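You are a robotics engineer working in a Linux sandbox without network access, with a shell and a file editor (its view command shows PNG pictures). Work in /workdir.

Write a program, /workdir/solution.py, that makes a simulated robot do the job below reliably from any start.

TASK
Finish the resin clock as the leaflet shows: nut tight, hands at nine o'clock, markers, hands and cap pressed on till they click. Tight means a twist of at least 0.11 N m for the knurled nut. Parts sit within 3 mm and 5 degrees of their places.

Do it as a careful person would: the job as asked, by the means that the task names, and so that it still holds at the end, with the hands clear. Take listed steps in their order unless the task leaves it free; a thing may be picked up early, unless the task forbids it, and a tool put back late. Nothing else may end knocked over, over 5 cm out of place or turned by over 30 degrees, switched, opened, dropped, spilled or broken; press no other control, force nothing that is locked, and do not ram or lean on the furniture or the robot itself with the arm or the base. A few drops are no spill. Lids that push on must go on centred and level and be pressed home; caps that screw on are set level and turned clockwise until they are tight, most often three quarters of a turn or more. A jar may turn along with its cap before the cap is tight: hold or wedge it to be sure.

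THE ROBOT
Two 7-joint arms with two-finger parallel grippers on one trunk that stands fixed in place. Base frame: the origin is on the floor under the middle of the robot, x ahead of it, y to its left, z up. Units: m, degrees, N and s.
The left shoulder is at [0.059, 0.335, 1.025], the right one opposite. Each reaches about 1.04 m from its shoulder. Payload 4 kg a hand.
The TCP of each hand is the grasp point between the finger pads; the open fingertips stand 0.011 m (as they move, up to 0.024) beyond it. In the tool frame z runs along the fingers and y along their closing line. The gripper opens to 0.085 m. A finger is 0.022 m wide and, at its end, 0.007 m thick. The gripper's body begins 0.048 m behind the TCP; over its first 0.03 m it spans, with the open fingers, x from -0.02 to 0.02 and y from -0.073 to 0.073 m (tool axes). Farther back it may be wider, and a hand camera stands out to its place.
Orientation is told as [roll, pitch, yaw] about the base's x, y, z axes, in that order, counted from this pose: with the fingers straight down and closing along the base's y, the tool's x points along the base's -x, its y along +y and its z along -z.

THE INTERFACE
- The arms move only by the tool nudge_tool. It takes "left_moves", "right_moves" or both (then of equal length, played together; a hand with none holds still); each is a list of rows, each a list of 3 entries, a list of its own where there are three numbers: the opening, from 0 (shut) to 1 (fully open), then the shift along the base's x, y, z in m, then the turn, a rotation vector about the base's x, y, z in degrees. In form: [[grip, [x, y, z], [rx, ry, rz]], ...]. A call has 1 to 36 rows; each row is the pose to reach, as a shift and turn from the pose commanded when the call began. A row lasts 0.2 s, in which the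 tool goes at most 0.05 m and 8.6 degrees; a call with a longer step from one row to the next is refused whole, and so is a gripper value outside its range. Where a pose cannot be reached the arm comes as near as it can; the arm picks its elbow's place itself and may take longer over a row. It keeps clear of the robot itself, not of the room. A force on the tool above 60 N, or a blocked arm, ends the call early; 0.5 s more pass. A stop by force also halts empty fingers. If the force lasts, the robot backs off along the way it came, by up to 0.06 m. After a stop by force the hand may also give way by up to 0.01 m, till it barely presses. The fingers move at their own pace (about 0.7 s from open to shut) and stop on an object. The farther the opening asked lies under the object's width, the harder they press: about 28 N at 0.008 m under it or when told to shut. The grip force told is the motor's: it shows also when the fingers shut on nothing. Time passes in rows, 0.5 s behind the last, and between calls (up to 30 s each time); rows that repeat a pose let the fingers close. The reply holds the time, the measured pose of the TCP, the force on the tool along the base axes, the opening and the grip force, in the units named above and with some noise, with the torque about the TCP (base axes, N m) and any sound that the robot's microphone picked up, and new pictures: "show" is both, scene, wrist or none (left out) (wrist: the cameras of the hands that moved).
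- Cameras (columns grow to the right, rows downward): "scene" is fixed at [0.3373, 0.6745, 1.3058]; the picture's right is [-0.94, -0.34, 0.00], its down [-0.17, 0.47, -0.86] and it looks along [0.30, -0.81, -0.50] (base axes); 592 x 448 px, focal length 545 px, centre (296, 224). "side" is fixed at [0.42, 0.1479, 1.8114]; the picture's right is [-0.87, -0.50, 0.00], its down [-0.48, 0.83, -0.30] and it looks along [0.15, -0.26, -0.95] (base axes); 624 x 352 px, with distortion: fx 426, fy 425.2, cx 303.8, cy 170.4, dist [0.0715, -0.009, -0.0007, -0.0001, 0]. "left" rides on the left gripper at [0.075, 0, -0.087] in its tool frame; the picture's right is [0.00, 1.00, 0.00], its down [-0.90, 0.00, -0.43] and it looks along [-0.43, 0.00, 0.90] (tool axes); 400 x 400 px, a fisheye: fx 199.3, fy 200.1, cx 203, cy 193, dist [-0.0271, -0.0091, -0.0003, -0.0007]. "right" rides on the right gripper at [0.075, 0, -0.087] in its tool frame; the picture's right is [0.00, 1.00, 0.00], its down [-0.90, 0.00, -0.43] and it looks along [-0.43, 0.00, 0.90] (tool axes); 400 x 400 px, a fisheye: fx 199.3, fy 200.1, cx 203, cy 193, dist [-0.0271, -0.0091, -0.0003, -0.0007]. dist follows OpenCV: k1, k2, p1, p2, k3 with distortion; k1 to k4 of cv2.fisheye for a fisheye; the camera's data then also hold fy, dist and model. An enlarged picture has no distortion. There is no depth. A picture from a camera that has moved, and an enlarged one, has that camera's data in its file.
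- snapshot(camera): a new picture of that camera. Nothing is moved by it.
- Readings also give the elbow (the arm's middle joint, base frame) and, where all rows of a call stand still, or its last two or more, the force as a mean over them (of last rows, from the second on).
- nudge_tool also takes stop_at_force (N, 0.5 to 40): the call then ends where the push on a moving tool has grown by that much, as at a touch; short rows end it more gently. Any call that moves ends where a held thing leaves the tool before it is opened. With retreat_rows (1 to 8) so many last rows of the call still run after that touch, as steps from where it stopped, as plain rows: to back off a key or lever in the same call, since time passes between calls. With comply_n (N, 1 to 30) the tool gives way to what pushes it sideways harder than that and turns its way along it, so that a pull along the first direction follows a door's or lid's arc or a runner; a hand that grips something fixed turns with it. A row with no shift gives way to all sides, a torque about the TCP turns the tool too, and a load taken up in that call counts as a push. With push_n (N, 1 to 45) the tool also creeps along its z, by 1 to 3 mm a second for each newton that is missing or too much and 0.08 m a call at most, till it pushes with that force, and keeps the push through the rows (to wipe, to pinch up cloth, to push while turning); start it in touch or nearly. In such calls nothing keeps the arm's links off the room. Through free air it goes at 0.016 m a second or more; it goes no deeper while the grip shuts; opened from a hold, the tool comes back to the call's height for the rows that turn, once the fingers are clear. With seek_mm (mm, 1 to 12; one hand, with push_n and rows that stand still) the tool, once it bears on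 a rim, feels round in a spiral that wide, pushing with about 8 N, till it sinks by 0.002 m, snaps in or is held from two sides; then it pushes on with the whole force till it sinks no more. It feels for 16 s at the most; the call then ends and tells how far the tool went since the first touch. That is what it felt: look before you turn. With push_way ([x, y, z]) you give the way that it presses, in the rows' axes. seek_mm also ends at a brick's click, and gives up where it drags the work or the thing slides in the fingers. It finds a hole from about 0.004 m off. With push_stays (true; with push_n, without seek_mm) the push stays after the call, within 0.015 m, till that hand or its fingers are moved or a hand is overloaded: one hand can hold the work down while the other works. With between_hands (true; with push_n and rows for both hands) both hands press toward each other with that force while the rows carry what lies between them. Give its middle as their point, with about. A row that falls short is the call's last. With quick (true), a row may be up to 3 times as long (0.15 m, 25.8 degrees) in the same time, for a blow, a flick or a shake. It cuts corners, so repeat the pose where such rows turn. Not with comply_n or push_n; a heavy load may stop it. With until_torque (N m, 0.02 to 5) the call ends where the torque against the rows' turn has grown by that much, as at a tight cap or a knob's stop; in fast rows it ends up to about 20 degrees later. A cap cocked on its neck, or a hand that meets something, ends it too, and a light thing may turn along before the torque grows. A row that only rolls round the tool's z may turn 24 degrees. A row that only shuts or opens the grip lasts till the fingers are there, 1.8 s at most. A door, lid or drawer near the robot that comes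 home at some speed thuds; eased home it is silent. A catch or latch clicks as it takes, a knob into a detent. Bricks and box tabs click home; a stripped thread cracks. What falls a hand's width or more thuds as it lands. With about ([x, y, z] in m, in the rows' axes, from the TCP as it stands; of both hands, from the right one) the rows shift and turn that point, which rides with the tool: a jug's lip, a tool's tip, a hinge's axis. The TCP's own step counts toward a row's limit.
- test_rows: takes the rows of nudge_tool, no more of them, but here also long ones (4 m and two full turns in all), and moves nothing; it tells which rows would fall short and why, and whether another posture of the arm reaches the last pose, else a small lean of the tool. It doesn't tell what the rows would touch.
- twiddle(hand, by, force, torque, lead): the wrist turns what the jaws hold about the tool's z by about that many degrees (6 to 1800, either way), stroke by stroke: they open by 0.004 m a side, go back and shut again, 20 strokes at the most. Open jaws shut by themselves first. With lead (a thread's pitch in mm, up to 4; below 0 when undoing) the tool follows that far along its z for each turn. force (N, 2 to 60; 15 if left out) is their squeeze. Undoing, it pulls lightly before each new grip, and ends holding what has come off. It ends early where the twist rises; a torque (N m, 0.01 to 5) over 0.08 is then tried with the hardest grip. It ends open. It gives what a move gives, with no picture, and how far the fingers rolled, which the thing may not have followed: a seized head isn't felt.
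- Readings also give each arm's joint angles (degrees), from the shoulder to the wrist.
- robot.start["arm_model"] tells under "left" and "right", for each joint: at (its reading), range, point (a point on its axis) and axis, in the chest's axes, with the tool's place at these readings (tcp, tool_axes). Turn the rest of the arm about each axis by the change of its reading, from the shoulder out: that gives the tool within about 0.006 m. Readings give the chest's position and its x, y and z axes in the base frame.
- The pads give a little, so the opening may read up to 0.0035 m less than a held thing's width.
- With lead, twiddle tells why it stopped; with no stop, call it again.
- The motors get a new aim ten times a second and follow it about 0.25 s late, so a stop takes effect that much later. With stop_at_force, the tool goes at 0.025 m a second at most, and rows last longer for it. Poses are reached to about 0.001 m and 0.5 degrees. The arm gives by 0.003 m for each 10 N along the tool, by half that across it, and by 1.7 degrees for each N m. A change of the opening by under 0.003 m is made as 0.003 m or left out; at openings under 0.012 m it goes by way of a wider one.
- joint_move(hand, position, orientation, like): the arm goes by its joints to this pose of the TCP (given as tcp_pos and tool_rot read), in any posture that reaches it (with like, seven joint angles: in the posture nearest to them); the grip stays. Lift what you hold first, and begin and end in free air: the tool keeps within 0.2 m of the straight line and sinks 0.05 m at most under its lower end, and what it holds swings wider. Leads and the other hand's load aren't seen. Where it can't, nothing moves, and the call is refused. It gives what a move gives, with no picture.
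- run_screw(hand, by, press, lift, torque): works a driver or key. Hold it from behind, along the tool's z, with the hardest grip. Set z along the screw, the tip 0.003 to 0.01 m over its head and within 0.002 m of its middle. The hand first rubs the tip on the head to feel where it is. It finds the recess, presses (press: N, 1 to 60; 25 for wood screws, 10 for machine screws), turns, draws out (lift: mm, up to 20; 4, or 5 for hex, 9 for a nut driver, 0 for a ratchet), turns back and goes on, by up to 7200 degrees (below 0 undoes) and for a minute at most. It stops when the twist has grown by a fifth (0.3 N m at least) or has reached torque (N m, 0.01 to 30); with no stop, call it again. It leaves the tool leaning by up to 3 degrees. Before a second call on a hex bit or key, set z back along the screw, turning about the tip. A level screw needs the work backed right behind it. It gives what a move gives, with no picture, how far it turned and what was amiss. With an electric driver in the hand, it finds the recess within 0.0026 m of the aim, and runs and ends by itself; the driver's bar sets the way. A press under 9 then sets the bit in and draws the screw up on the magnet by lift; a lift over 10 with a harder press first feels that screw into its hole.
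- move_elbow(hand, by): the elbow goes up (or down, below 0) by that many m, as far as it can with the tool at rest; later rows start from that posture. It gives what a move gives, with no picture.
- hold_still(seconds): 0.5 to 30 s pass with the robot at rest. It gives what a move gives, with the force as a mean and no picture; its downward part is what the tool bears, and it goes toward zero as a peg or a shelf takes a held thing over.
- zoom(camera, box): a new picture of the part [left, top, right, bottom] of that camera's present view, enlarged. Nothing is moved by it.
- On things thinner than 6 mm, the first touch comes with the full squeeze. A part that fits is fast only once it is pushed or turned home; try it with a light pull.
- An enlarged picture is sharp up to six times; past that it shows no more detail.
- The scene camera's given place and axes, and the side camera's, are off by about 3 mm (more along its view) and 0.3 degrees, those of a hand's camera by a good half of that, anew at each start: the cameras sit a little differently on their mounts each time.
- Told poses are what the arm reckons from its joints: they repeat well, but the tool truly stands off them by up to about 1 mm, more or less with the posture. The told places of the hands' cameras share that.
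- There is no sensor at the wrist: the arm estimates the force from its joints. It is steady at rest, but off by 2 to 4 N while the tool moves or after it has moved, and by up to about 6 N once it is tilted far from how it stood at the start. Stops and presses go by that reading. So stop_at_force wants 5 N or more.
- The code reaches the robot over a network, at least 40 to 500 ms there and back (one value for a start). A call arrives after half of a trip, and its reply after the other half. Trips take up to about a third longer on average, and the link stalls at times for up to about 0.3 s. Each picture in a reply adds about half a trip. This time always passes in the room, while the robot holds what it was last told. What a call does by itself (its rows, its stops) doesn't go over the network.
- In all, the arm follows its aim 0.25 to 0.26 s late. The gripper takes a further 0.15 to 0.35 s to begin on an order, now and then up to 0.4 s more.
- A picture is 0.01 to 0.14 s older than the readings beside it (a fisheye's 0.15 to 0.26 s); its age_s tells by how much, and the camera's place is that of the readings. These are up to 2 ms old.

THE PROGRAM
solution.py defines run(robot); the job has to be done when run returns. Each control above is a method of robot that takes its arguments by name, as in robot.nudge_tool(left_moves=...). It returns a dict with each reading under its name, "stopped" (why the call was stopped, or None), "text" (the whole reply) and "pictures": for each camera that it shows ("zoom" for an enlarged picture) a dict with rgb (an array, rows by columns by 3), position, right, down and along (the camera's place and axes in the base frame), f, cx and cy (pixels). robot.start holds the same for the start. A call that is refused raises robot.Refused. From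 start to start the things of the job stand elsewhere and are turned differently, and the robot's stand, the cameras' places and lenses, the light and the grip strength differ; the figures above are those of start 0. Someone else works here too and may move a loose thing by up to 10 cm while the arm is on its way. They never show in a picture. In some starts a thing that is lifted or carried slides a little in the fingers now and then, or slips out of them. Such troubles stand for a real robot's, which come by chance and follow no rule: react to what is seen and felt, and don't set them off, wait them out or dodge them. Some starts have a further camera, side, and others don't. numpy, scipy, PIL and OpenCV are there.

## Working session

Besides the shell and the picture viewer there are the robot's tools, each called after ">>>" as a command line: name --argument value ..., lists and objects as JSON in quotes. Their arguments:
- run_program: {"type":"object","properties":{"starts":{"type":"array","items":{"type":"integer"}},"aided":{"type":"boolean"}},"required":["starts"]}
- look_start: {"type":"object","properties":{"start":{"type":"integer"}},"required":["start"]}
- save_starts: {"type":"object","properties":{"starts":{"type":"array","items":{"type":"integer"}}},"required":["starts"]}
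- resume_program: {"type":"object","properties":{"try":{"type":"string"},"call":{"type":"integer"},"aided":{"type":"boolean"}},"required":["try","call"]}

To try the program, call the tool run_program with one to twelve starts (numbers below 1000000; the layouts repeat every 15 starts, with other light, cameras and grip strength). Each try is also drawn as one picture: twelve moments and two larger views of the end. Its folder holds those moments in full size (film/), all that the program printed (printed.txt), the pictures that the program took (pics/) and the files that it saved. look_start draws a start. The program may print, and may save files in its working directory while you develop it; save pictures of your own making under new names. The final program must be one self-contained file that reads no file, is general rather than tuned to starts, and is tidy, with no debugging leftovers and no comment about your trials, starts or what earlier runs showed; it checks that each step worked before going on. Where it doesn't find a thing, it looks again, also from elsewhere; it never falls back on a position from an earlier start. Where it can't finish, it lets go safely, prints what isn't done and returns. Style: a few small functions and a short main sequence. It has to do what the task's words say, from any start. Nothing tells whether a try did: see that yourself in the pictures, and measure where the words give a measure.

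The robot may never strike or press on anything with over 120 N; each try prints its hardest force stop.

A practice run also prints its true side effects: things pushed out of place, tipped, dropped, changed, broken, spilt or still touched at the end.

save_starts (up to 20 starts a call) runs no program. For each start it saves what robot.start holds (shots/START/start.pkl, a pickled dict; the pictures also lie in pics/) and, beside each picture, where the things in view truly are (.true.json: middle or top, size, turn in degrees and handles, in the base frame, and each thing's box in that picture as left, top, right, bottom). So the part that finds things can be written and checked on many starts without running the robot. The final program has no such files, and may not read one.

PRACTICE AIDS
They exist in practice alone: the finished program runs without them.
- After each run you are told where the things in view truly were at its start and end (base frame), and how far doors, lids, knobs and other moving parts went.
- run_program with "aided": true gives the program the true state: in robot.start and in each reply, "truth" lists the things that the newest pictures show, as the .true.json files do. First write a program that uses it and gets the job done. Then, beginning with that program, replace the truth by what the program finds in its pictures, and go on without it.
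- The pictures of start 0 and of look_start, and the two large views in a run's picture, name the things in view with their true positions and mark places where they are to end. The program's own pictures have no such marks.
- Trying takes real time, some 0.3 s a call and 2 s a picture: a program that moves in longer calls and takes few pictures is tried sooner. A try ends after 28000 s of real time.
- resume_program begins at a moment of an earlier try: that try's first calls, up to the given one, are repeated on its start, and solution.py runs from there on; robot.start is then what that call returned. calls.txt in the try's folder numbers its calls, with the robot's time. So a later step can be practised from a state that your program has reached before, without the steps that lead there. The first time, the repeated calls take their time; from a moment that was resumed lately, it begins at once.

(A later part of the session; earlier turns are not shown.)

```bash
cd /workdir; wc -l src/*.py; cat build.sh; cat dev/e.py
```

```text
  255 src/a_base.py
  204 src/b_vision.py
  279 src/c_find.py
  257 src/d_bench.py
  160 src/e_plan.py
  250 src/f_skills.py
  209 src/g_run.py
 1614 total
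#!/bin/sh
# ./build.sh -> final; ./build.sh d [extra] -> with debug layer
cd /workdir
if [ "$1" = d ]; then cat src/*.py dev/debug.py $2 > solution.py; else cat src/*.py > solution.py; fi
python3 -m py_compile solution.py && wc -l solution.py
def experiment(robot):
    b=Bench(robot);survey(b)
    for kind,step in LEAFLET[5:]: persevere(b,kind,step)
```

```bash
cd /workdir; cat src/a_base.py src/b_vision.py
```

```text
"""Assembles the resin clock in the order of its leaflet, guided by the hand cameras and by touch."""
import re
from collections import namedtuple
from itertools import chain, product

import cv2
import numpy as np
from scipy.spatial import KDTree
from scipy.spatial.transform import Rotation

MM = 1e-3
UP = np.array([0.0, 0.0, 1.0])
BENCH = 0.74                # rough height of the table; the true one follows from the dial
FULL_OPENING = 85 * MM
HALF_PAD = 11 * MM
CAMERA_PLACE = np.array([75.05, 0.0, -87.3]) * MM
CAMERA_AXES = np.array([[0, 1, 0], [-0.9027, 0, -0.4302], [-0.4302, 0, 0.9027]]).T


class Setback(Exception):
    """A step did not work out and may be tried again; the message says why."""


class Unfinished(Exception):
    """The job cannot go on; the message says why."""


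# ---------------------------------------------------------------- geometry

def unit(vector):
    return np.asarray(vector, float) / np.linalg.norm(vector)


def turn(axis, degrees):
    return Rotation.from_rotvec(unit(axis) * degrees, degrees=True).as_matrix()


def swing(start, end):
    """The shortest rotation that takes one direction into another."""
    axis = np.cross(start, end)
    return turn(axis, angle(start, end)) if np.linalg.norm(axis) > 1e-9 else np.eye(3)


def angle(a, b):
    return np.degrees(np.arccos(np.clip(unit(a) @ unit(b), -1, 1)))


def bearing(vector):
    return np.degrees(np.arctan2(vector[1], vector[0]))


def heading(degrees):
    return np.array([np.cos(np.radians(degrees)), np.sin(np.radians(degrees)), 0.0])


def wrap(degrees):
    return (degrees + 180) % 360 - 180


def at_height(point, height):
    return np.array([point[0], point[1], height])


def distance(a, b):
    """Distance on the level."""
    return np.linalg.norm((np.asarray(a) - b)[..., :2], axis=-1)


def attitude(facing, lean):
    """Tool axes with the camera on the side `facing` and the fingers leaning towards that side."""
    return turn(UP, facing) @ turn([0, 1, 0], -lean) @ np.diag([1.0, -1.0, -1.0])


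def tip_length(opening):
    """How far the fingertips stand beyond the TCP."""
    return np.interp(opening / MM, [20, 35, 50, 70, 85], [24, 22.9, 20.73, 16.1, 10.88]) * MM


def project(view, points):
    local = (points - view['position']) @ np.array([view['right'], view['down'], view['along']]).T
    flat = local[..., :2] / local[..., 2:]
    if view.get('model') == 'fisheye':
        radius = np.linalg.norm(flat, axis=-1, keepdims=True) + 1e-9
        theta = np.arctan(radius)
        flat = flat / radius * theta * np.polyval([*view['dist'][::-1], 1], theta ** 2)
    return flat * [view['f'], view.get('fy', view['f'])] + [view['cx'], view['cy']]


# ---------------------------------------------------------------- one arm

class Arm:
    """Moves one arm to absolute poses and takes pictures with its camera."""

    clicked = False                     # whether the latest sound was that of a part clicking home

    def __init__(self, robot, name):
        self.robot, self.name, self.reading = robot, name, robot.start
        self.side = 1 if name == 'left' else -1
        model = robot.start['arm_model'][name]
        joints = np.array(model['point'])
        self.shoulder = robot.start['chest position'] + joints[1] @ robot.start['chest axes']
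        self.span = np.linalg.norm(joints[3] - joints[1]) + np.linalg.norm(joints[5] - joints[3])
        self.hand_length = np.linalg.norm(joints[5] - model['tcp'])
        self.roll_sense = np.sign(np.dot(model['axis'][6], model['tool_axes'][2]))
        self.lens = robot.start['pictures'][name]
        self.opening = FULL_OPENING
        self.cruise = BENCH + 0.2       # lowest height of the TCP on its way between places
        self.mount_error = np.zeros(3)
        self.height_error = 0.0         # how much higher than the dial's true height this arm feels it
        self.camera_offsets = []
        self.load = None                # the held part, in tool axes

    @property
    def pos(self):
        return np.array(self.reading[self.name + '_tcp_pos'])

    @property
    def rot(self):
        told = Rotation.from_euler('xyz', self.reading[self.name + '_tool_rot'], degrees=True)
        return told.as_matrix() @ np.diag([-1.0, 1.0, -1.0])

    @property
    def width(self):
        return self.reading[self.name + '_grip_width']

    @property
    def held(self):
        return self.load.moved(self.pos, self.rot)

    @held.setter
    def held(self, part):
        self.load = part.moved(-self.pos @ self.rot, self.rot.T)

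    def outward(self, point):
        return bearing(point - self.shoulder)

    def twist(self, pos, rot):
        """Bearing of the camera's side, counted so that the wrist never passes its stop."""
        facing = bearing(swing(rot[:, 2], -UP) @ rot[:, 0])
        return self.outward(pos) + wrap(facing - self.outward(pos))

    def reaches(self, pos, rot):
        wrist = pos - self.hand_length * rot[:, 2]
        return (np.linalg.norm(wrist - self.shoulder) < self.span - 12 * MM
                and abs(self.twist(pos, rot) - self.outward(pos)) < 140)

    def least_lean(self, point, start):
        """The smallest outward lean, from `start` on, with which the TCP gets to the point."""
        return next((lean for lean in range(start, 50) if self.reaches(point, attitude(self.outward(point), lean))), 50)

    def call(self, control, **arguments):
        reply = control(**arguments)
        for sound in re.findall(r'snap|click|pop', ' '.join(re.findall(r'^heard.*', reply['text'], re.M))):
            Arm.clicked = sound != 'pop'
        if self.name + '_tcp_pos' in reply:
            self.reading = reply
        return reply

    def play(self, rows, **options):
        """Sends rows of (shift, turn); returns why they were stopped, or None."""
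        grip = float(np.clip(self.opening / FULL_OPENING, 0, 1))
        moves = [[grip, [float(v) for v in shift], [float(v) for v in spin]] for shift, spin in rows]
        return self.call(self.robot.nudge_tool, **{self.name + '_moves': moves}, **options)['stopped']

    def route(self, pos, rot, step):
        """Poses along the straight way from the present pose to this one."""
        pos0, rot0 = self.pos, self.rot
        twist0, twist1 = self.twist(pos0, rot0), self.twist(pos, rot)
        turning = angle(rot0[:, 2], rot[:, 2]) * 1.2 + abs(twist1 - twist0)
        count = int(max(np.linalg.norm(pos - pos0) / step, turning / 7.5)) + 1
        return [(pos0, rot0)] + [
            (pos0 + s * (pos - pos0),
             swing(-UP, rot0[:, 2] * (1 - s) + rot[:, 2] * s) @ attitude(twist0 + s * (twist1 - twist0), 0))
            for s in np.arange(1, count + 1) / count]

    def follow(self, route, **options):
        """Goes through the poses. Only a touch that the options ask for may stop it."""
        for first in range(0, len(route) - 1, 22):
            (pos0, rot0), *poses = route[first:first + 23]
            rows = [(pos - pos0, Rotation.from_matrix(rot @ rot0.T).as_rotvec(degrees=True)) for pos, rot in poses]
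            stopped = self.play(rows + rows[-1:] * 2, **options)
            if stopped and options and 'left the tool' not in stopped:
                return
            if stopped:
                raise Setback(stopped)

    def move(self, pos, rot=None):
        self.follow(self.route(pos, self.rot if rot is None else rot, 40 * MM))

    def rise(self):
        if self.pos[2] < self.cruise - 4 * MM:
            self.move(at_height(self.pos, self.cruise))

    def travel(self, pos, rot):
        """Goes to the pose over the top of everything on the bench."""
        self.rise()
        self.move(at_height(pos, max(pos[2], self.cruise)), rot)
        if pos[2] < self.cruise:
            self.move(pos, rot)

    def park(self):
        rest = self.shoulder + [0.39, 0.085 * self.side, 0.025]
        if np.linalg.norm(self.pos - rest) > 20 * MM:
            self.travel(rest, attitude(0, 0))

    def feel(self, pos, force=7):
        """Goes slowly towards the place until it touches something."""
        self.follow(self.route(pos, self.rot, 2.5 * MM), stop_at_force=force)

    def downward(self, force):
        """The way to push: the arm yields outwards under load, so a firm push is aimed a little inwards."""
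        return unit(-UP - heading(self.outward(self.pos)) * (0.3 if force > 10 else 0))

    def push(self, force):
        self.play([(np.zeros(3), np.zeros(3))] * 4, push_n=force, push_way=self.downward(force).tolist())

    def grip(self, opening):
        self.opening = opening
        self.play([(np.zeros(3), np.zeros(3))])

    def release(self):
        self.load = None
        self.grip(max(self.width + 8 * MM, 14 * MM))

    def unwind(self):
        """Rolls the last joint to the middle of its range."""
        roll = -self.roll_sense * self.reading[self.name + '_joint angles'][6]
        self.play([(np.zeros(3), self.rot[:, 2] * roll * min(s, 1)) for s in np.arange(1, 12) / 9])

    def look(self, point, radius):
        """An enlarged picture of the surroundings of a point, with the camera's corrected place."""
        axes = self.rot @ CAMERA_AXES
        eye = self.pos + self.rot @ CAMERA_PLACE
        camera = dict(self.lens, position=eye, right=axes[:, 0], down=axes[:, 1], along=axes[:, 2])
        half = max(24, np.arctan(radius / np.linalg.norm(point - eye)) * camera['f'])
        size = np.array(camera['rgb'].shape[1::-1])
        middle = np.clip(project(camera, point), half, size - half)
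        box = np.clip([middle - half, middle + half], 0, size).round().astype(int)
        view = dict(self.call(self.robot.zoom, camera=self.name, box=box.ravel().tolist())['pictures']['zoom'])
        axes = np.array([view['right'], view['down'], view['along']]).T
        rot = Rotation.from_matrix(axes @ CAMERA_AXES.T).as_matrix()
        self.camera_offsets.append(self.pos + rot @ CAMERA_PLACE - view['position'])
        told = view['position'] + np.median(self.camera_offsets, axis=0)
        view.update(position=told + rot @ self.mount_error, tcp=told - rot @ CAMERA_PLACE, rot=rot)
        return view

    def perch(self, eye):
        """Brings the camera to `eye`, looking about straight down."""
        tried = (attitude(self.outward(eye), lean) for lean in range(16, 50, 4))
        rot = next((rot for rot in tried if self.reaches(eye - rot @ CAMERA_PLACE, rot)), attitude(self.outward(eye), 50))
        self.travel(eye - rot @ CAMERA_PLACE, rot)

    def look_from(self, offset, point, radius):
        self.perch(point + offset)
        return self.look(point, radius)

# ---------------------------------------------------------------- shapes of the kit, in mm

# cylinders: (radius, bottom, top, rounding); rims: (x, y, z, radius, facing); blade: half of a flat outline;
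# dome: how much of the cylinder's top is domed
Shape = namedtuple('Shape', 'cylinders rims blade colour dome', defaults=((), (), None, 0))
HOLES = {hour: (*(108 * heading(-30 * hour))[:2], 0, 3 if hour % 3 else 4, 1) for hour in range(1, 13)}
SHAPES = {
    'brass marker': Shape([(10, 0, 12, 2), (4, -8, 0, 0)], colour='brass'),
    'white marker': Shape([(7, 0, 11, 2), (2.8, -7.7, 0, 0)], colour='white'),
    'centre disc': Shape([(21, 0, 5, 0.5)], [(0, 0, 5, 4.5, 1)], colour='white'),
    'washer': Shape([(12.5, 0, 2, 0.3)], [(0, 0, 2, 4.7, 1)], colour='brass'),
    'nut': Shape([(10.2, 0, 8, 0.5)], [(0, 0, 8, 4.5, 1), (0, 0, 0, 4.5, -1)], colour='brass'),
    'hour hand': Shape([(9, 0, 7, 0.5)], [(0, 0, 7, 2.9, 1), (0, 0, 0, 2.9, -1)],
                       [(-21.5, 7), (0, 7), (53, 5.5), (65.5, 0)], 'red'),
    'minute hand': Shape([(9, 0, 7, 0.5)], [(0, 0, 7, 2, 1), (0, 0, 0, 2, -1)],
                         [(-21, 5), (0, 5), (83, 4.2), (95.5, 0)], 'red'),
    'cap': Shape([(7, 0, 10, 0.3)], [(0, 0, 0, 1.8, -1)], colour='brass', dome=2),
    'dial': Shape([], [(0, 0, 0, 130, 1), *HOLES.values()]),
    'board': Shape([], [], [(-165, 400), (165, 400), (165, 0)]),
    'rack': Shape([], [], [(-95, 12), (95, 12), (95, 0)]),
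}
SHAFT = [(4, 0, 13.5, 0), (2.7, 15.5, 23, 0.8), (1.8, 23, 30.5, 0.6), (1.2, 30.5, 35.5, 0.6)]
BLADE_THICKNESS = 2.5


def arc(radius, start, end):
    count = int(np.clip((end - start) * radius, 2, 120))
    turns = start + (np.arange(count) + 0.5) * (end - start) / count
    return np.c_[np.cos(turns), np.sin(turns), 0 * turns]


def outline(shape, pos, rot, eye):
    """Points on the edges that are seen from `eye`, and their outward normals across the line of sight."""
    eye = rot.T @ (eye - pos) / MM
    azimuth, away = np.arctan2(eye[1], eye[0]), np.hypot(eye[0], eye[1])
    points, normals = [], []

    def add(line, tangent, outside, rounding=0):
        normal = np.cross(tangent, eye - line)
        normal /= np.copysign(np.linalg.norm(normal, axis=1, keepdims=True), np.sum(normal * outside, 1, keepdims=True))
        points.append(line + rounding * normal)
        normals.append(normal)

    cylinders = [(radius, bottom, top - shape.dome, rounding) for radius, bottom, top, rounding in shape.cylinders]
    for radius, bottom, top, rounding in cylinders:
        if shape.dome:
            ball = (radius ** 2 + shape.dome ** 2) / (2 * shape.dome)
            ring = arc(ball, 0, 2 * np.pi) @ swing(UP, unit(eye)).T
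            ring = ring[ring[:, 2] > 1 - shape.dome / ball]
            add(ring * ball + UP * (top + shape.dome - ball), np.cross(eye, ring), ring)
        graze = np.arccos(min(1, radius / away))
        for level, blunt, facing in ((top, rounding, 1), (bottom, 0, -1)):
            far_side = (eye[2] - level) * facing > 0
            ring = arc(radius, *azimuth + np.array([graze, 2 * np.pi - graze] if far_side else [-graze, graze]))
            add(ring * (radius - blunt) + UP * (level - facing * blunt), np.cross(UP, ring), ring + facing * UP, blunt)
        count = round((top - rounding - bottom) * away / np.linalg.norm(eye))
        for flank in (azimuth + graze, azimuth - graze) if count else ():
            out = heading(np.degrees(flank))
            add(radius * out + np.outer(bottom + (np.arange(count) + 0.5) * (top - rounding - bottom) / count, UP), UP, out)
    for *middle, radius, facing in shape.rims:
        if (eye[2] - middle[2]) * facing > 0.2 * away:
            ring = arc(radius, 0, 2 * np.pi)
            add(middle + ring * radius, np.cross(UP, ring), ring)
    corners = np.array([(x, y, 0) for x, y in shape.blade] + [(x, -y, 0) for x, y in shape.blade[-2::-1]])
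    for start, end in zip(corners, np.roll(corners, -1, 0)):
        out = np.cross(UP, end - start)
        line = np.linspace(start, end, int(np.linalg.norm(end - start) / 2) + 2)[1:-1]
        if cylinders:
            upper = (out @ (eye - start) < 0) == (eye[2] > 0)
            line = line[np.linalg.norm(line, axis=1) > cylinders[0][0]] + UP * BLADE_THICKNESS * upper
        add(line, end - start, out)

    points, normals = np.vstack(points), np.vstack(normals)
    seen = ~hidden(shape, points + 0.2 * normals, eye)
    return pos + points[seen] @ rot.T * MM, normals[seen] @ rot.T


def hidden(shape, points, eye):
    """Which of the points the shape itself hides from the eye."""
    sight = (eye - points) / np.linalg.norm(eye - points, axis=1, keepdims=True)
    x, y, z = (points[:, None] + sight[:, None] * np.arange(0.4, 30, 0.7)[:, None]).T
    inside = np.zeros(x.shape, bool)
    for radius, bottom, top, rounding in shape.cylinders:
        inside |= (np.hypot(x, y) < radius - 0.3 * rounding) & (z > bottom) & (z < top - shape.dome - 0.5 * rounding)
    if shape.blade and shape.cylinders:
        joint = abs(np.hypot(x, y) - shape.cylinders[0][0]) < 1
        inside |= (abs(y) < np.interp(x, *np.array(shape.blade).T, 0, 0) - 0.5) & (z > -0.7 * joint) & (z < BLADE_THICKNESS)
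    return inside.any(0)


# ---------------------------------------------------------------- matching shapes to pictures

def sample(image, pixels, border=cv2.BORDER_REPLICATE):
    return cv2.remap(image, pixels.astype(np.float32), None, cv2.INTER_LINEAR, borderMode=border)


def tones(view):
    """Log brightness, warmth and greenness; their steps do not depend on the exposure."""
    if 'tones' not in view:
        red, green, blue = cv2.split(np.log(cv2.GaussianBlur(view['rgb'].astype(np.float32), (0, 0), 1) + 20))
        view['tones'] = np.dstack([(red + green + blue) / 3, 1.5 * (red - blue), 1.5 * green - 0.75 * (red + blue)])
    return view['tones']


def edge_maps(view, blur):
    """How clearly an edge runs through each pixel, for eight directions."""
    if ('edges', blur) not in view:
        smooth = cv2.GaussianBlur(tones(view), (0, 0), blur)
        across, down = np.gradient(smooth, axis=(1, 0))
        slopes = np.array([np.linalg.norm(across * np.cos(a) + down * np.sin(a), axis=2) * blur
                           for a in np.arange(8, dtype=np.float32) * np.pi / 8])
        sharp = np.maximum(slopes - np.roll(slopes, 4, 0), 0)
        view['edges', blur] = np.pad(sharp / (sharp + 0.025), ((0, 0), (1, 1), (1, 1)))
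    return view['edges', blur]


def search(shape, views, pos, rot, span, step, frame=np.eye(3), trust=0.0):
    """Slides the shape over a grid along the frame's x and y; returns the best edge support (0 to 1) and its place.

    Places at the end of the span lose `trust` of their support.
    """
    ticks = np.arange(-round(span / step), round(span / step) + 1) * step
    shifts = np.stack(np.meshgrid(ticks, ticks, [0.0]), -1).reshape(-1, 3) @ frame.T
    support = -trust * np.linalg.norm(shifts, axis=1) / span
    for view in views:
        points, normals = outline(shape, pos, rot, view['position'])
        towards = project(view, points + normals * step) - project(view, points)
        maps = edge_maps(view, max(1, round(0.5 * np.median(np.linalg.norm(towards, axis=1)))))
        direction = np.round(np.arctan2(towards[:, 1], towards[:, 0]) * 8 / np.pi).astype(int) % 8
        for batch in np.array_split(np.arange(len(shifts)), len(shifts) * len(points) // 20000 + 1):
            pixels = project(view, points + shifts[batch, None]) + 1.5
            pixels = np.clip(pixels, 0, np.array(maps.shape[:0:-1]) - 1).astype(int)
            support[batch] += maps[direction, pixels[..., 1], pixels[..., 0]].mean(1) / len(views)
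    return support.max(), pos + shifts[support.argmax()]


def edge_offsets(view, points, normals, reach):
    """Distance along each normal to the clearest edge within reach, and a weight for it."""
    steps = np.linspace(-reach, reach, 41)
    pixels = project(view, points[:, None] + normals[:, None] * steps[:, None])
    profile = sample(tones(view), pixels)
    pitch = np.linalg.norm(pixels[:, -1] - pixels[:, 0], axis=1, keepdims=True) / 40 + 1e-6
    slope, steps = np.linalg.norm(profile[:, 2:] - profile[:, :-2], axis=2) / (2 * pitch), steps[1:-1]
    best = (slope * np.exp(-(steps / reach) ** 2)).argmax(1)[:, None]
    peak = np.take_along_axis(slope, best, 1)
    mass = np.maximum(slope - 0.6 * peak, 0) * (abs(np.arange(39) - best) * pitch < 3)
    inside = ((pixels[:, 20] > 2) & (pixels[:, 20] < np.array(view['rgb'].shape[1::-1]) - 3)).all(1)
    return mass @ steps / (mass.sum(1) + 1e-9), inside * peak[:, 0] ** 2 / (peak[:, 0] ** 2 + 0.02 ** 2)


def solve(slopes, offsets, weights, reach, stiffness, drift):
    """Least squares that disregards stray edges and is drawn back to the first guess."""
    change = np.zeros(slopes.shape[1])
    for _ in range(4):
        weighted = slopes.T * weights / (1 + ((offsets - slopes @ change) / (0.25 * reach)) ** 2)
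        change = np.linalg.solve(weighted @ slopes + stiffness, weighted @ offsets - stiffness @ drift)
    return change


def refine(shape, views, pos, rot, leeway, reaches=(1.5, 1, 1, 0.7, 0.7), frame=np.eye(3)):
    """Fits the pose to the edges. Leeway: mm along and degrees about the frame's axes. Returns (match, pos, rot)."""
    root = np.kron(np.eye(2), frame) * 0.3 * MM / np.r_[np.array(leeway[:3]) * MM, np.radians(leeway[3:])]
    stiffness = root @ root.T
    drift = np.zeros(6)
    for reach in np.array(reaches) * MM:
        place, axes, rows = pos + drift[:3], Rotation.from_rotvec(drift[3:]).as_matrix() @ rot, []
        for view in views:
            points, normals = outline(shape, place, axes, view['position'])
            rows.append(np.c_[(normals, np.cross(points - place, normals), *edge_offsets(view, points, normals, reach))])
        slopes, offsets, weights = np.split(np.vstack(rows), [6, 7], 1)
        change = solve(slopes, offsets[:, 0], weights[:, 0], reach, stiffness, drift)
        drift += change
    match = np.mean(weights[:, 0] * np.exp(-((offsets[:, 0] - slopes @ change) / (0.35 * MM)) ** 2))
    return match, pos + drift[:3], Rotation.from_rotvec(drift[3:]).as_matrix() @ rot


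def finger_outline(view, opening):
    """Edges of the two pads as this hand's camera sees them: points and normals."""
    lines = []
    for side in (1, -1):
        y, tip = side * opening / 2 / MM, tip_length(opening) / MM
        lines += [([x, y, tip], [1, 0, 0]) for x in np.arange(-7.5, 6.5)]
        lines += [([-11.55, y, tip - back], [0, 0, 1]) for back in np.arange(4, 12)]
        lines += [([9.95, y + side * out, tip - 1.7], [0, 1, 0]) for out in np.arange(0.7, 6, 0.35)]
    points, tangents = np.array(lines).transpose(1, 0, 2) @ view['rot'].T
    points = view['tcp'] + points * MM
    normals = np.cross(tangents, view['position'] - points)
    return points, normals / np.linalg.norm(normals, axis=1, keepdims=True)


def mount_error(pictures):
    """The camera's offset on its mount, from (view, opening) pairs that show the fingertips."""
    error = np.zeros(3)
    for reach in np.array([5, 4, 3, 1.5, 0.7, 0.5]) * MM:
        rows = []
        for view, opening in pictures:
            view = dict(view, position=view['position'] + view['rot'] @ error, tones=tones(view))
            points, normals = finger_outline(view, opening)
            rows.append(np.c_[(-normals @ view['rot'], *edge_offsets(view, points, normals, reach))])
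        slopes, offsets, weights = np.split(np.vstack(rows), [3, 4], 1)
        error += solve(slopes, offsets[:, 0], weights[:, 0], reach, np.eye(3) * 1e-3, error)
    return error
```

```bash
cd /workdir; cat src/c_find.py
```

```text
# ---------------------------------------------------------------- finding things in pictures

TABLE, STAND, RACK, DIAL = -12 * MM, 8 * MM, 12 * MM, 22 * MM   # levels above the board
DIAL_RADIUS = 130 * MM
LEAST_MATCH, LEAST_IDENTITY, SURE_IDENTITY = 0.4, 0.5, 0.72


class Part:
    """A loose part: its kind, the middle of its seating face and its axes."""

    def __init__(self, kind, pos, rot, match=0.0):
        self.kind, self.pos, self.rot, self.match = kind, pos, rot, match
        self.shape = SHAPES[kind]
        self.radius, _, self.height = np.array(self.shape.cylinders[0][:3]) * MM

    @property
    def axis(self):
        return self.rot[:, 2]

    @property
    def middle(self):
        return self.pos + self.axis * self.height / 2

    @property
    def upright(self):
        return self.axis[2] > 0.8

    @property
    def needs_tipping(self):
        """Only a marker can be taken while it lies on its side."""
        return not self.upright and ('marker' not in self.kind or self.axis[2] < -0.5)

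    def moved(self, shift, rot):
        return Part(self.kind, shift + rot @ self.pos, rot @ self.rot, self.match)

    def flipped(self):
        return Part(self.kind, self.pos + self.axis * self.height, self.rot * [1, -1, -1])

    def skin(self):
        """Points on its surface."""
        rings = [arc(r, 0, 2 * np.pi)[::2] * r + UP * z for r, bottom, top, _ in self.shape.cylinders
                 for z in (bottom, (bottom + top) / 2, top)]
        for side in (1, -1) if self.shape.blade else ():
            lengths, widths = np.array(self.shape.blade).T
            along = np.arange(lengths[0], lengths[-1], 2)
            rings.append(np.c_[along, side * np.interp(along, lengths, widths), 0 * along + BLADE_THICKNESS])
        return self.pos + np.vstack(rings) @ self.rot.T * MM


def level_grid(middle, span, step):
    ticks = np.arange(-span, span, step)
    return middle + np.stack(np.meshgrid(ticks, ticks, [0.0], indexing='ij'), -1)[:, :, 0]


def on_level(view, points, height):
    """Where the lines of sight to the points reach that height."""
    sight = points - view['position']
    return points + sight * (height - points[..., 2:]) / sight[..., 2:]


def from_above(view, grid):
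    """The picture's tones laid flat on the grid, and where the picture covers it."""
    pixels = project(view, grid)
    covered = ((pixels > 1) & (pixels < np.array(view['rgb'].shape[1::-1]) - 2)).all(-1)
    return sample(tones(view), pixels), covered & ((grid - view['position']) @ view['along'] > 0)


def sea_middle(views):
    """The middle of the dial's blue paint, taken from the first picture that shows it."""
    grid = level_grid(np.array([0.7, 0, BENCH - TABLE + DIAL]), 0.6, 4 * MM)
    for view in views:
        flat, covered = from_above(view, grid)
        flat -= np.median(flat[covered], 0)
        sea = covered & (flat[..., 1] < -0.9)
        cover = cv2.blur(sea.astype(np.float32), (45, 45))
        if cover.max() > 0.3:
            densest = grid[np.unravel_index(cover.argmax(), cover.shape)]
            return grid[sea & (np.linalg.norm(grid - densest, axis=2) < 0.16)].mean(0)
    return None


def fit_dial(views, sea):
    """The dial's middle and axes, with x towards twelve, which lies in the sea."""
    rim = Shape([], SHAPES['dial'].rims[:1])
    found = [search(rim, views, sea + UP * rise, np.eye(3), 80 * MM, 4 * MM) for rise in np.arange(-40, 41, 8) * MM]
    pos = max(found, key=lambda hit: hit[0])[1]
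    pos = refine(rim, views, pos, np.eye(3), (9, 9, 9, 0.01, 0.01, 0.01), (5, 4, 3, 2))[1]
    grid = level_grid(pos, 0.13, 2 * MM)
    face = np.linalg.norm(grid - pos, axis=2) < 0.125
    blue = sum(from_above(view, grid)[0][face, 1] < -0.3 for view in views)
    turns = [turn(UP, bearing(blue @ (grid[face] - pos)) + extra) for extra in np.arange(-40, 40, 0.6)]
    holes = Shape([], list(HOLES.values()))
    rot = max(turns, key=lambda axes: search(holes, views, pos, axes, 2 * MM, 1 * MM)[0])
    return refine(SHAPES['dial'], views, pos, rot, (9, 9, 9, 0.01, 0.01, 2), (2, 1.5, 1))


def find_racks(views, grid, on_board):
    """Poses of the long black bars on the board."""
    votes, seen = np.zeros(grid.shape[:2]), np.zeros(grid.shape[:2])
    for view in views:
        flat, covered = from_above(view, grid)
        covered &= on_board & (distance(grid, view['position']) < 0.17)
        if covered.any():
            wood = np.percentile(flat[covered], 70, axis=0)
            votes += covered & (flat[..., 0] < wood[0] - 0.4) & (flat[..., 1] < wood[1] - 0.4) & (flat[..., 1] > -0.5)
            seen += covered
    dark = cv2.morphologyEx((votes > 0.5 * seen).astype(np.uint8), cv2.MORPH_CLOSE, np.ones((5, 5)))
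    count, labels = cv2.connectedComponents(dark)
    racks = []
    for points in (grid[labels == label] for label in range(1, count)):
        spread, axes = np.linalg.eigh(np.cov(points.T)) if len(points) > 400 else (np.zeros(3), None)
        if spread[2] > 0.04 ** 2 > 16 * spread[1]:
            rot = turn(UP, bearing(axes[:, 2]))
            pos = search(SHAPES['rack'], views, points.mean(0), rot, 20 * MM, 1 * MM)[1]
            racks.append(refine(SHAPES['rack'], views, pos, rot, (3, 3, 0.1, 0.01, 0.01, 3), (3, 2, 1.5, 1))[1:])
    return racks


def blobs(view, middle, span):
    """Small patches that are whiter, more golden or redder than their surroundings: (strength, colour, place)."""
    grid = level_grid(middle, span + 40 * MM, MM)
    flat, covered = from_above(view, grid)
    bright, warm, green = cv2.split(cv2.medianBlur(flat, 5))
    inside = (abs(grid - middle).max(2) < span) & (cv2.erode(covered.astype(np.uint8), np.ones((15, 15))) > 0)
    found = []
    for colour, tone, length in (('white', bright - 0.35 * warm - 0.2 * green, 55), ('brass', 0.6 * (warm + green), 35),
                                 ('red', -0.6 * green, 0)):
        ground = np.full_like(tone, -9 if length else 0.1)
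        for direction in range(0, 180, 10) if length else ():
            ends = np.round(length // 2 * (1 + np.outer([1, -1], heading(direction)[:2]))).astype(int)
            line = cv2.line(np.zeros((length, length), np.uint8), *map(tuple, ends), 1)
            line |= line[::-1, ::-1]
            ground = np.maximum(ground, cv2.morphologyEx(tone, cv2.MORPH_OPEN, line))
        strength = cv2.GaussianBlur(cv2.medianBlur(np.maximum(tone - ground, 0), 5), (0, 0), 4)
        peaks = (strength == cv2.dilate(strength, np.ones((15, 15)))) & (strength > 0.03) & inside
        found += [(level, colour, place) for level, place in zip(strength[peaks], grid[peaks])]
    return found


def resting_poses(kind):
    """The ways in which a part can rest: (axes, height of its seating face above the ground)."""
    radius, _, height, _ = SHAPES[kind].cylinders[0]
    poses = [(np.eye(3), -SHAPES[kind].cylinders[-1][1] * MM)]
    if 'marker' in kind or kind == 'cap':
        poses.append((turn([1, 0, 0], 180), height * MM))
    if 'marker' in kind or kind in ('nut', 'cap'):
        ways = range(-90, 90 if kind == 'nut' else 270, 15)
        poses += [(turn(UP, way) @ turn([0, 1, 0], 90), radius * MM) for way in ways]
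    return poses


def guesses(kind, place, levels):
    """Poses to try for a part whose middle is near `place`; levels are the grounds there, by name."""
    poses = [(rot, level + rise * (name != 'rack' or rot[2, 2] < 0.9))
             for rot, rise in resting_poses(kind) for name, level in levels.items()]
    if 'marker' in kind and 'dial' in levels:
        poses += [(np.eye(3), levels['dial'] + rise) for rise in (0, 4 * MM)]
    elif kind in ('centre disc', 'washer') and 'board' in levels:
        poses.append((np.eye(3), levels['board'] + STAND))
    half = SHAPES[kind].cylinders[0][2] / 2 * MM
    return [(np.r_[(place - rot[:, 2] * half)[:2], height], rot) for rot, height in poses]


def leaning_guesses(kind, place, levels):
    """Poses to try for a round part that has fallen and leans on something."""
    tilts = range(12, 75 if kind in ('centre disc', 'washer', 'nut') else 170, 14)
    parts = [Part(kind, np.zeros(3), turn(UP, way) @ turn([0, 1, 0], tilt)) for tilt in tilts for way in range(0, 360, 30)]
    return [(at_height(place - part.middle, level - part.skin()[:, 2].min()), part.rot)
            for part in parts for level in levels.values()]


def red_ends(views, place):
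    """The two ends of the red strip nearest to `place`, where the pictures' lines of sight meet; or None."""
    grid, along, rays = level_grid(place, 0.12, MM), None, []
    for view in views:
        flat, covered = from_above(view, grid)
        red = covered & (flat[..., 2] < -0.25)
        labels = cv2.connectedComponents(red.astype(np.uint8))[1]
        for hand in view.get('known hands', ()):
            red &= KDTree(on_level(view, hand.skin(), place[2])).query(grid)[0] > 8 * MM
        if red.sum() < 200:
            return None
        sizes = np.bincount(labels[red], minlength=labels.max() + 1)
        red &= sizes[labels] >= min(200, sizes.max())
        points = grid[red & (labels == labels[red][np.linalg.norm(grid[red] - place, axis=1).argmin()])]
        line = np.linalg.svd(points - points.mean(0), full_matrices=False)[2][0]
        along = line if along is None or along @ line > 0 else -line
        spread = (points - points.mean(0)) @ along
        rays.append([unit(points.mean(0) + along * end - view['position']) for end in (spread.min(), spread.max())])
    across = np.eye(3) - np.einsum('vei,vej->veij', rays, rays)
    eyes = np.array([view['position'] for view in views])
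    return np.linalg.solve(across.sum(0), np.einsum('veij,vj->ei', across, eyes)[..., None])[..., 0]


def hand_guesses(kind, ends, levels, leaning):
    """Poses to try for a clock hand between these ends: lying level, or else any way up."""
    middle = np.array([SHAPES[kind].blade[0][0] + SHAPES[kind].blade[-1][0], 0, BLADE_THICKNESS]) / 2 * MM
    poses = []
    for tail, tip in (ends, ends[::-1]) if ends is not None else ():
        level = turn(UP, bearing(tip - tail))
        pitched = swing(level[:, 0], tip - tail) @ level
        if leaning:
            rots = [pitched @ turn([1, 0, 0], roll) for roll in (0, 35, 90, 180, -90, -35)]
            poses += [(ends.mean(0) - rot @ middle + UP * rise, rot) for rot in rots for rise in (-2 * MM, 0, 2 * MM)]
        else:
            poses += [(at_height(ends.mean(0) - level @ middle, ground + rise), level)
                      for ground in levels.values() for rise in (0, STAND)]
    return poses


def tones_at(view, points):
    return sample(tones(view), project(view, points[None]))[0]


def tint(part, view):
    """How much of the part's body shows the colour of its kind, from 0 to 1."""
    body = np.vstack([arc(4, 0, 2 * np.pi) * part.radius * 0.8 + UP * part.height * share for share in (0.25, 0.75)])
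    _, warm, green = tones_at(view, part.pos + body @ part.rot.T).T
    likeness = {'white': (1.0 - warm - green) / 0.5, 'brass': (warm + green - 0.3) / 1.2, 'red': warm}
    return np.clip(likeness[part.shape.colour], 0, 1).mean()


def hole_contrast(face, view):
    """How much darker the middle of a level face is than the ring around it."""
    ring = arc(3, 0, 2 * np.pi) * MM
    return tones_at(view, face + 4 * ring)[:, 0].min() - tones_at(view, face + 0.8 * ring)[:, 0].mean()


def step_contrast(face, along, view):
    """How much the brightness jumps on the way from the hub's face out on to the blade."""
    out = np.arange(5, 14, 0.5)
    profiles = [tones_at(view, face + np.outer(out * side, along) * MM)[:, 0] for side in (1, -1)]
    return max(np.ptp(profile - np.polyval(np.polyfit(out, profile, 1), out)) for profile in profiles)


def right_way_up(part, views):
    """Cap and hands have much the same outline both ways up. Underneath, the cap has a hole and a hand is smooth."""
    face = part.pos + part.axis * (part.height - part.shape.dome * MM) * (part.axis[2] > 0)
    if part.shape.blade and abs(part.axis[2]) > 0.5:
        return (part.axis[2] < 0) == (max(step_contrast(face, part.rot[:, 0], view) for view in views) < 0.08)
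    if part.kind == 'cap' and abs(part.axis[2]) > 0.5:
        return (part.axis[2] < 0) == (min(hole_contrast(face, view) for view in views) > 0.1)
    return True


def identify(views, place, kinds, levels, leaning):
    """The part that explains every one of the pictures best, or None; `kinds` gives each kind its likelihood."""
    fits = []
    for kind in kinds:
        shape = SHAPES[kind]
        if shape.blade:
            tried = hand_guesses(kind, red_ends(views, place), levels, leaning)
        else:
            tried = (leaning_guesses if leaning else guesses)(kind, place, levels)
        span, step = (9 + shape.cylinders[0][0] / 3) * MM, (1.5 if leaning else 1) * MM
        found = [(*search(shape, views, pos, rot, span, step), rot) for pos, rot in tried]
        for _, pos, rot in sorted(found, key=lambda hit: -hit[0])[:14 if leaning else 6]:
            spin = 8 if shape.blade or abs(rot[2, 2]) < 0.5 else 0.01
            if leaning:
                pos, rot = refine(shape, views, pos, rot, (3, 3, 3, 15, 15, 15), (3, 2.5, 2))[1:]
            pos, rot = refine(shape, views, pos, rot, (3, 3, 2, 8, 8, 8) if leaning else (3, 3, 0.7, 1, 1, spin))[1:]
            matches = [refine(shape, [view], pos, rot, (0.3, 0.3) + (0.01,) * 4, (0.8, 0.7))[0]
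                       * tint(Part(kind, pos, rot), view) for view in views]
            support = search(shape, views, pos, rot, MM, MM)[0]
            doubt = 0.06 * (leaning and not (shape.blade and rot[2, 2] < -0.5))
            fits.append(Part(kind, pos, rot, np.prod([support, *matches]) ** (1 / (1 + len(views))) - doubt))
    fits = [part for part in fits if part.match > LEAST_IDENTITY and right_way_up(part, views)]
    return max(fits, key=lambda part: part.match * kinds[part.kind], default=None)


def relocate(part, views, span, leeway, frame=np.eye(3)):
    """The part as these pictures show it, near its expected pose; None if it is not there."""
    spins = np.arange(-24, 25, 1.5) if part.shape.blade else [0]
    found = [(*search(part.shape, views, part.pos, rot, span, 0.7 * MM, frame, 0.15), rot)
             for rot in (turn(part.axis, spin) @ part.rot for spin in spins)]
    match, pos, rot = refine(part.shape, views, *max(found, key=lambda hit: hit[0])[1:], leeway, frame=frame)
    found = Part(part.kind, pos, rot, match)
    return found if match > LEAST_MATCH and tint(found, views[0]) > 0.35 else None
```

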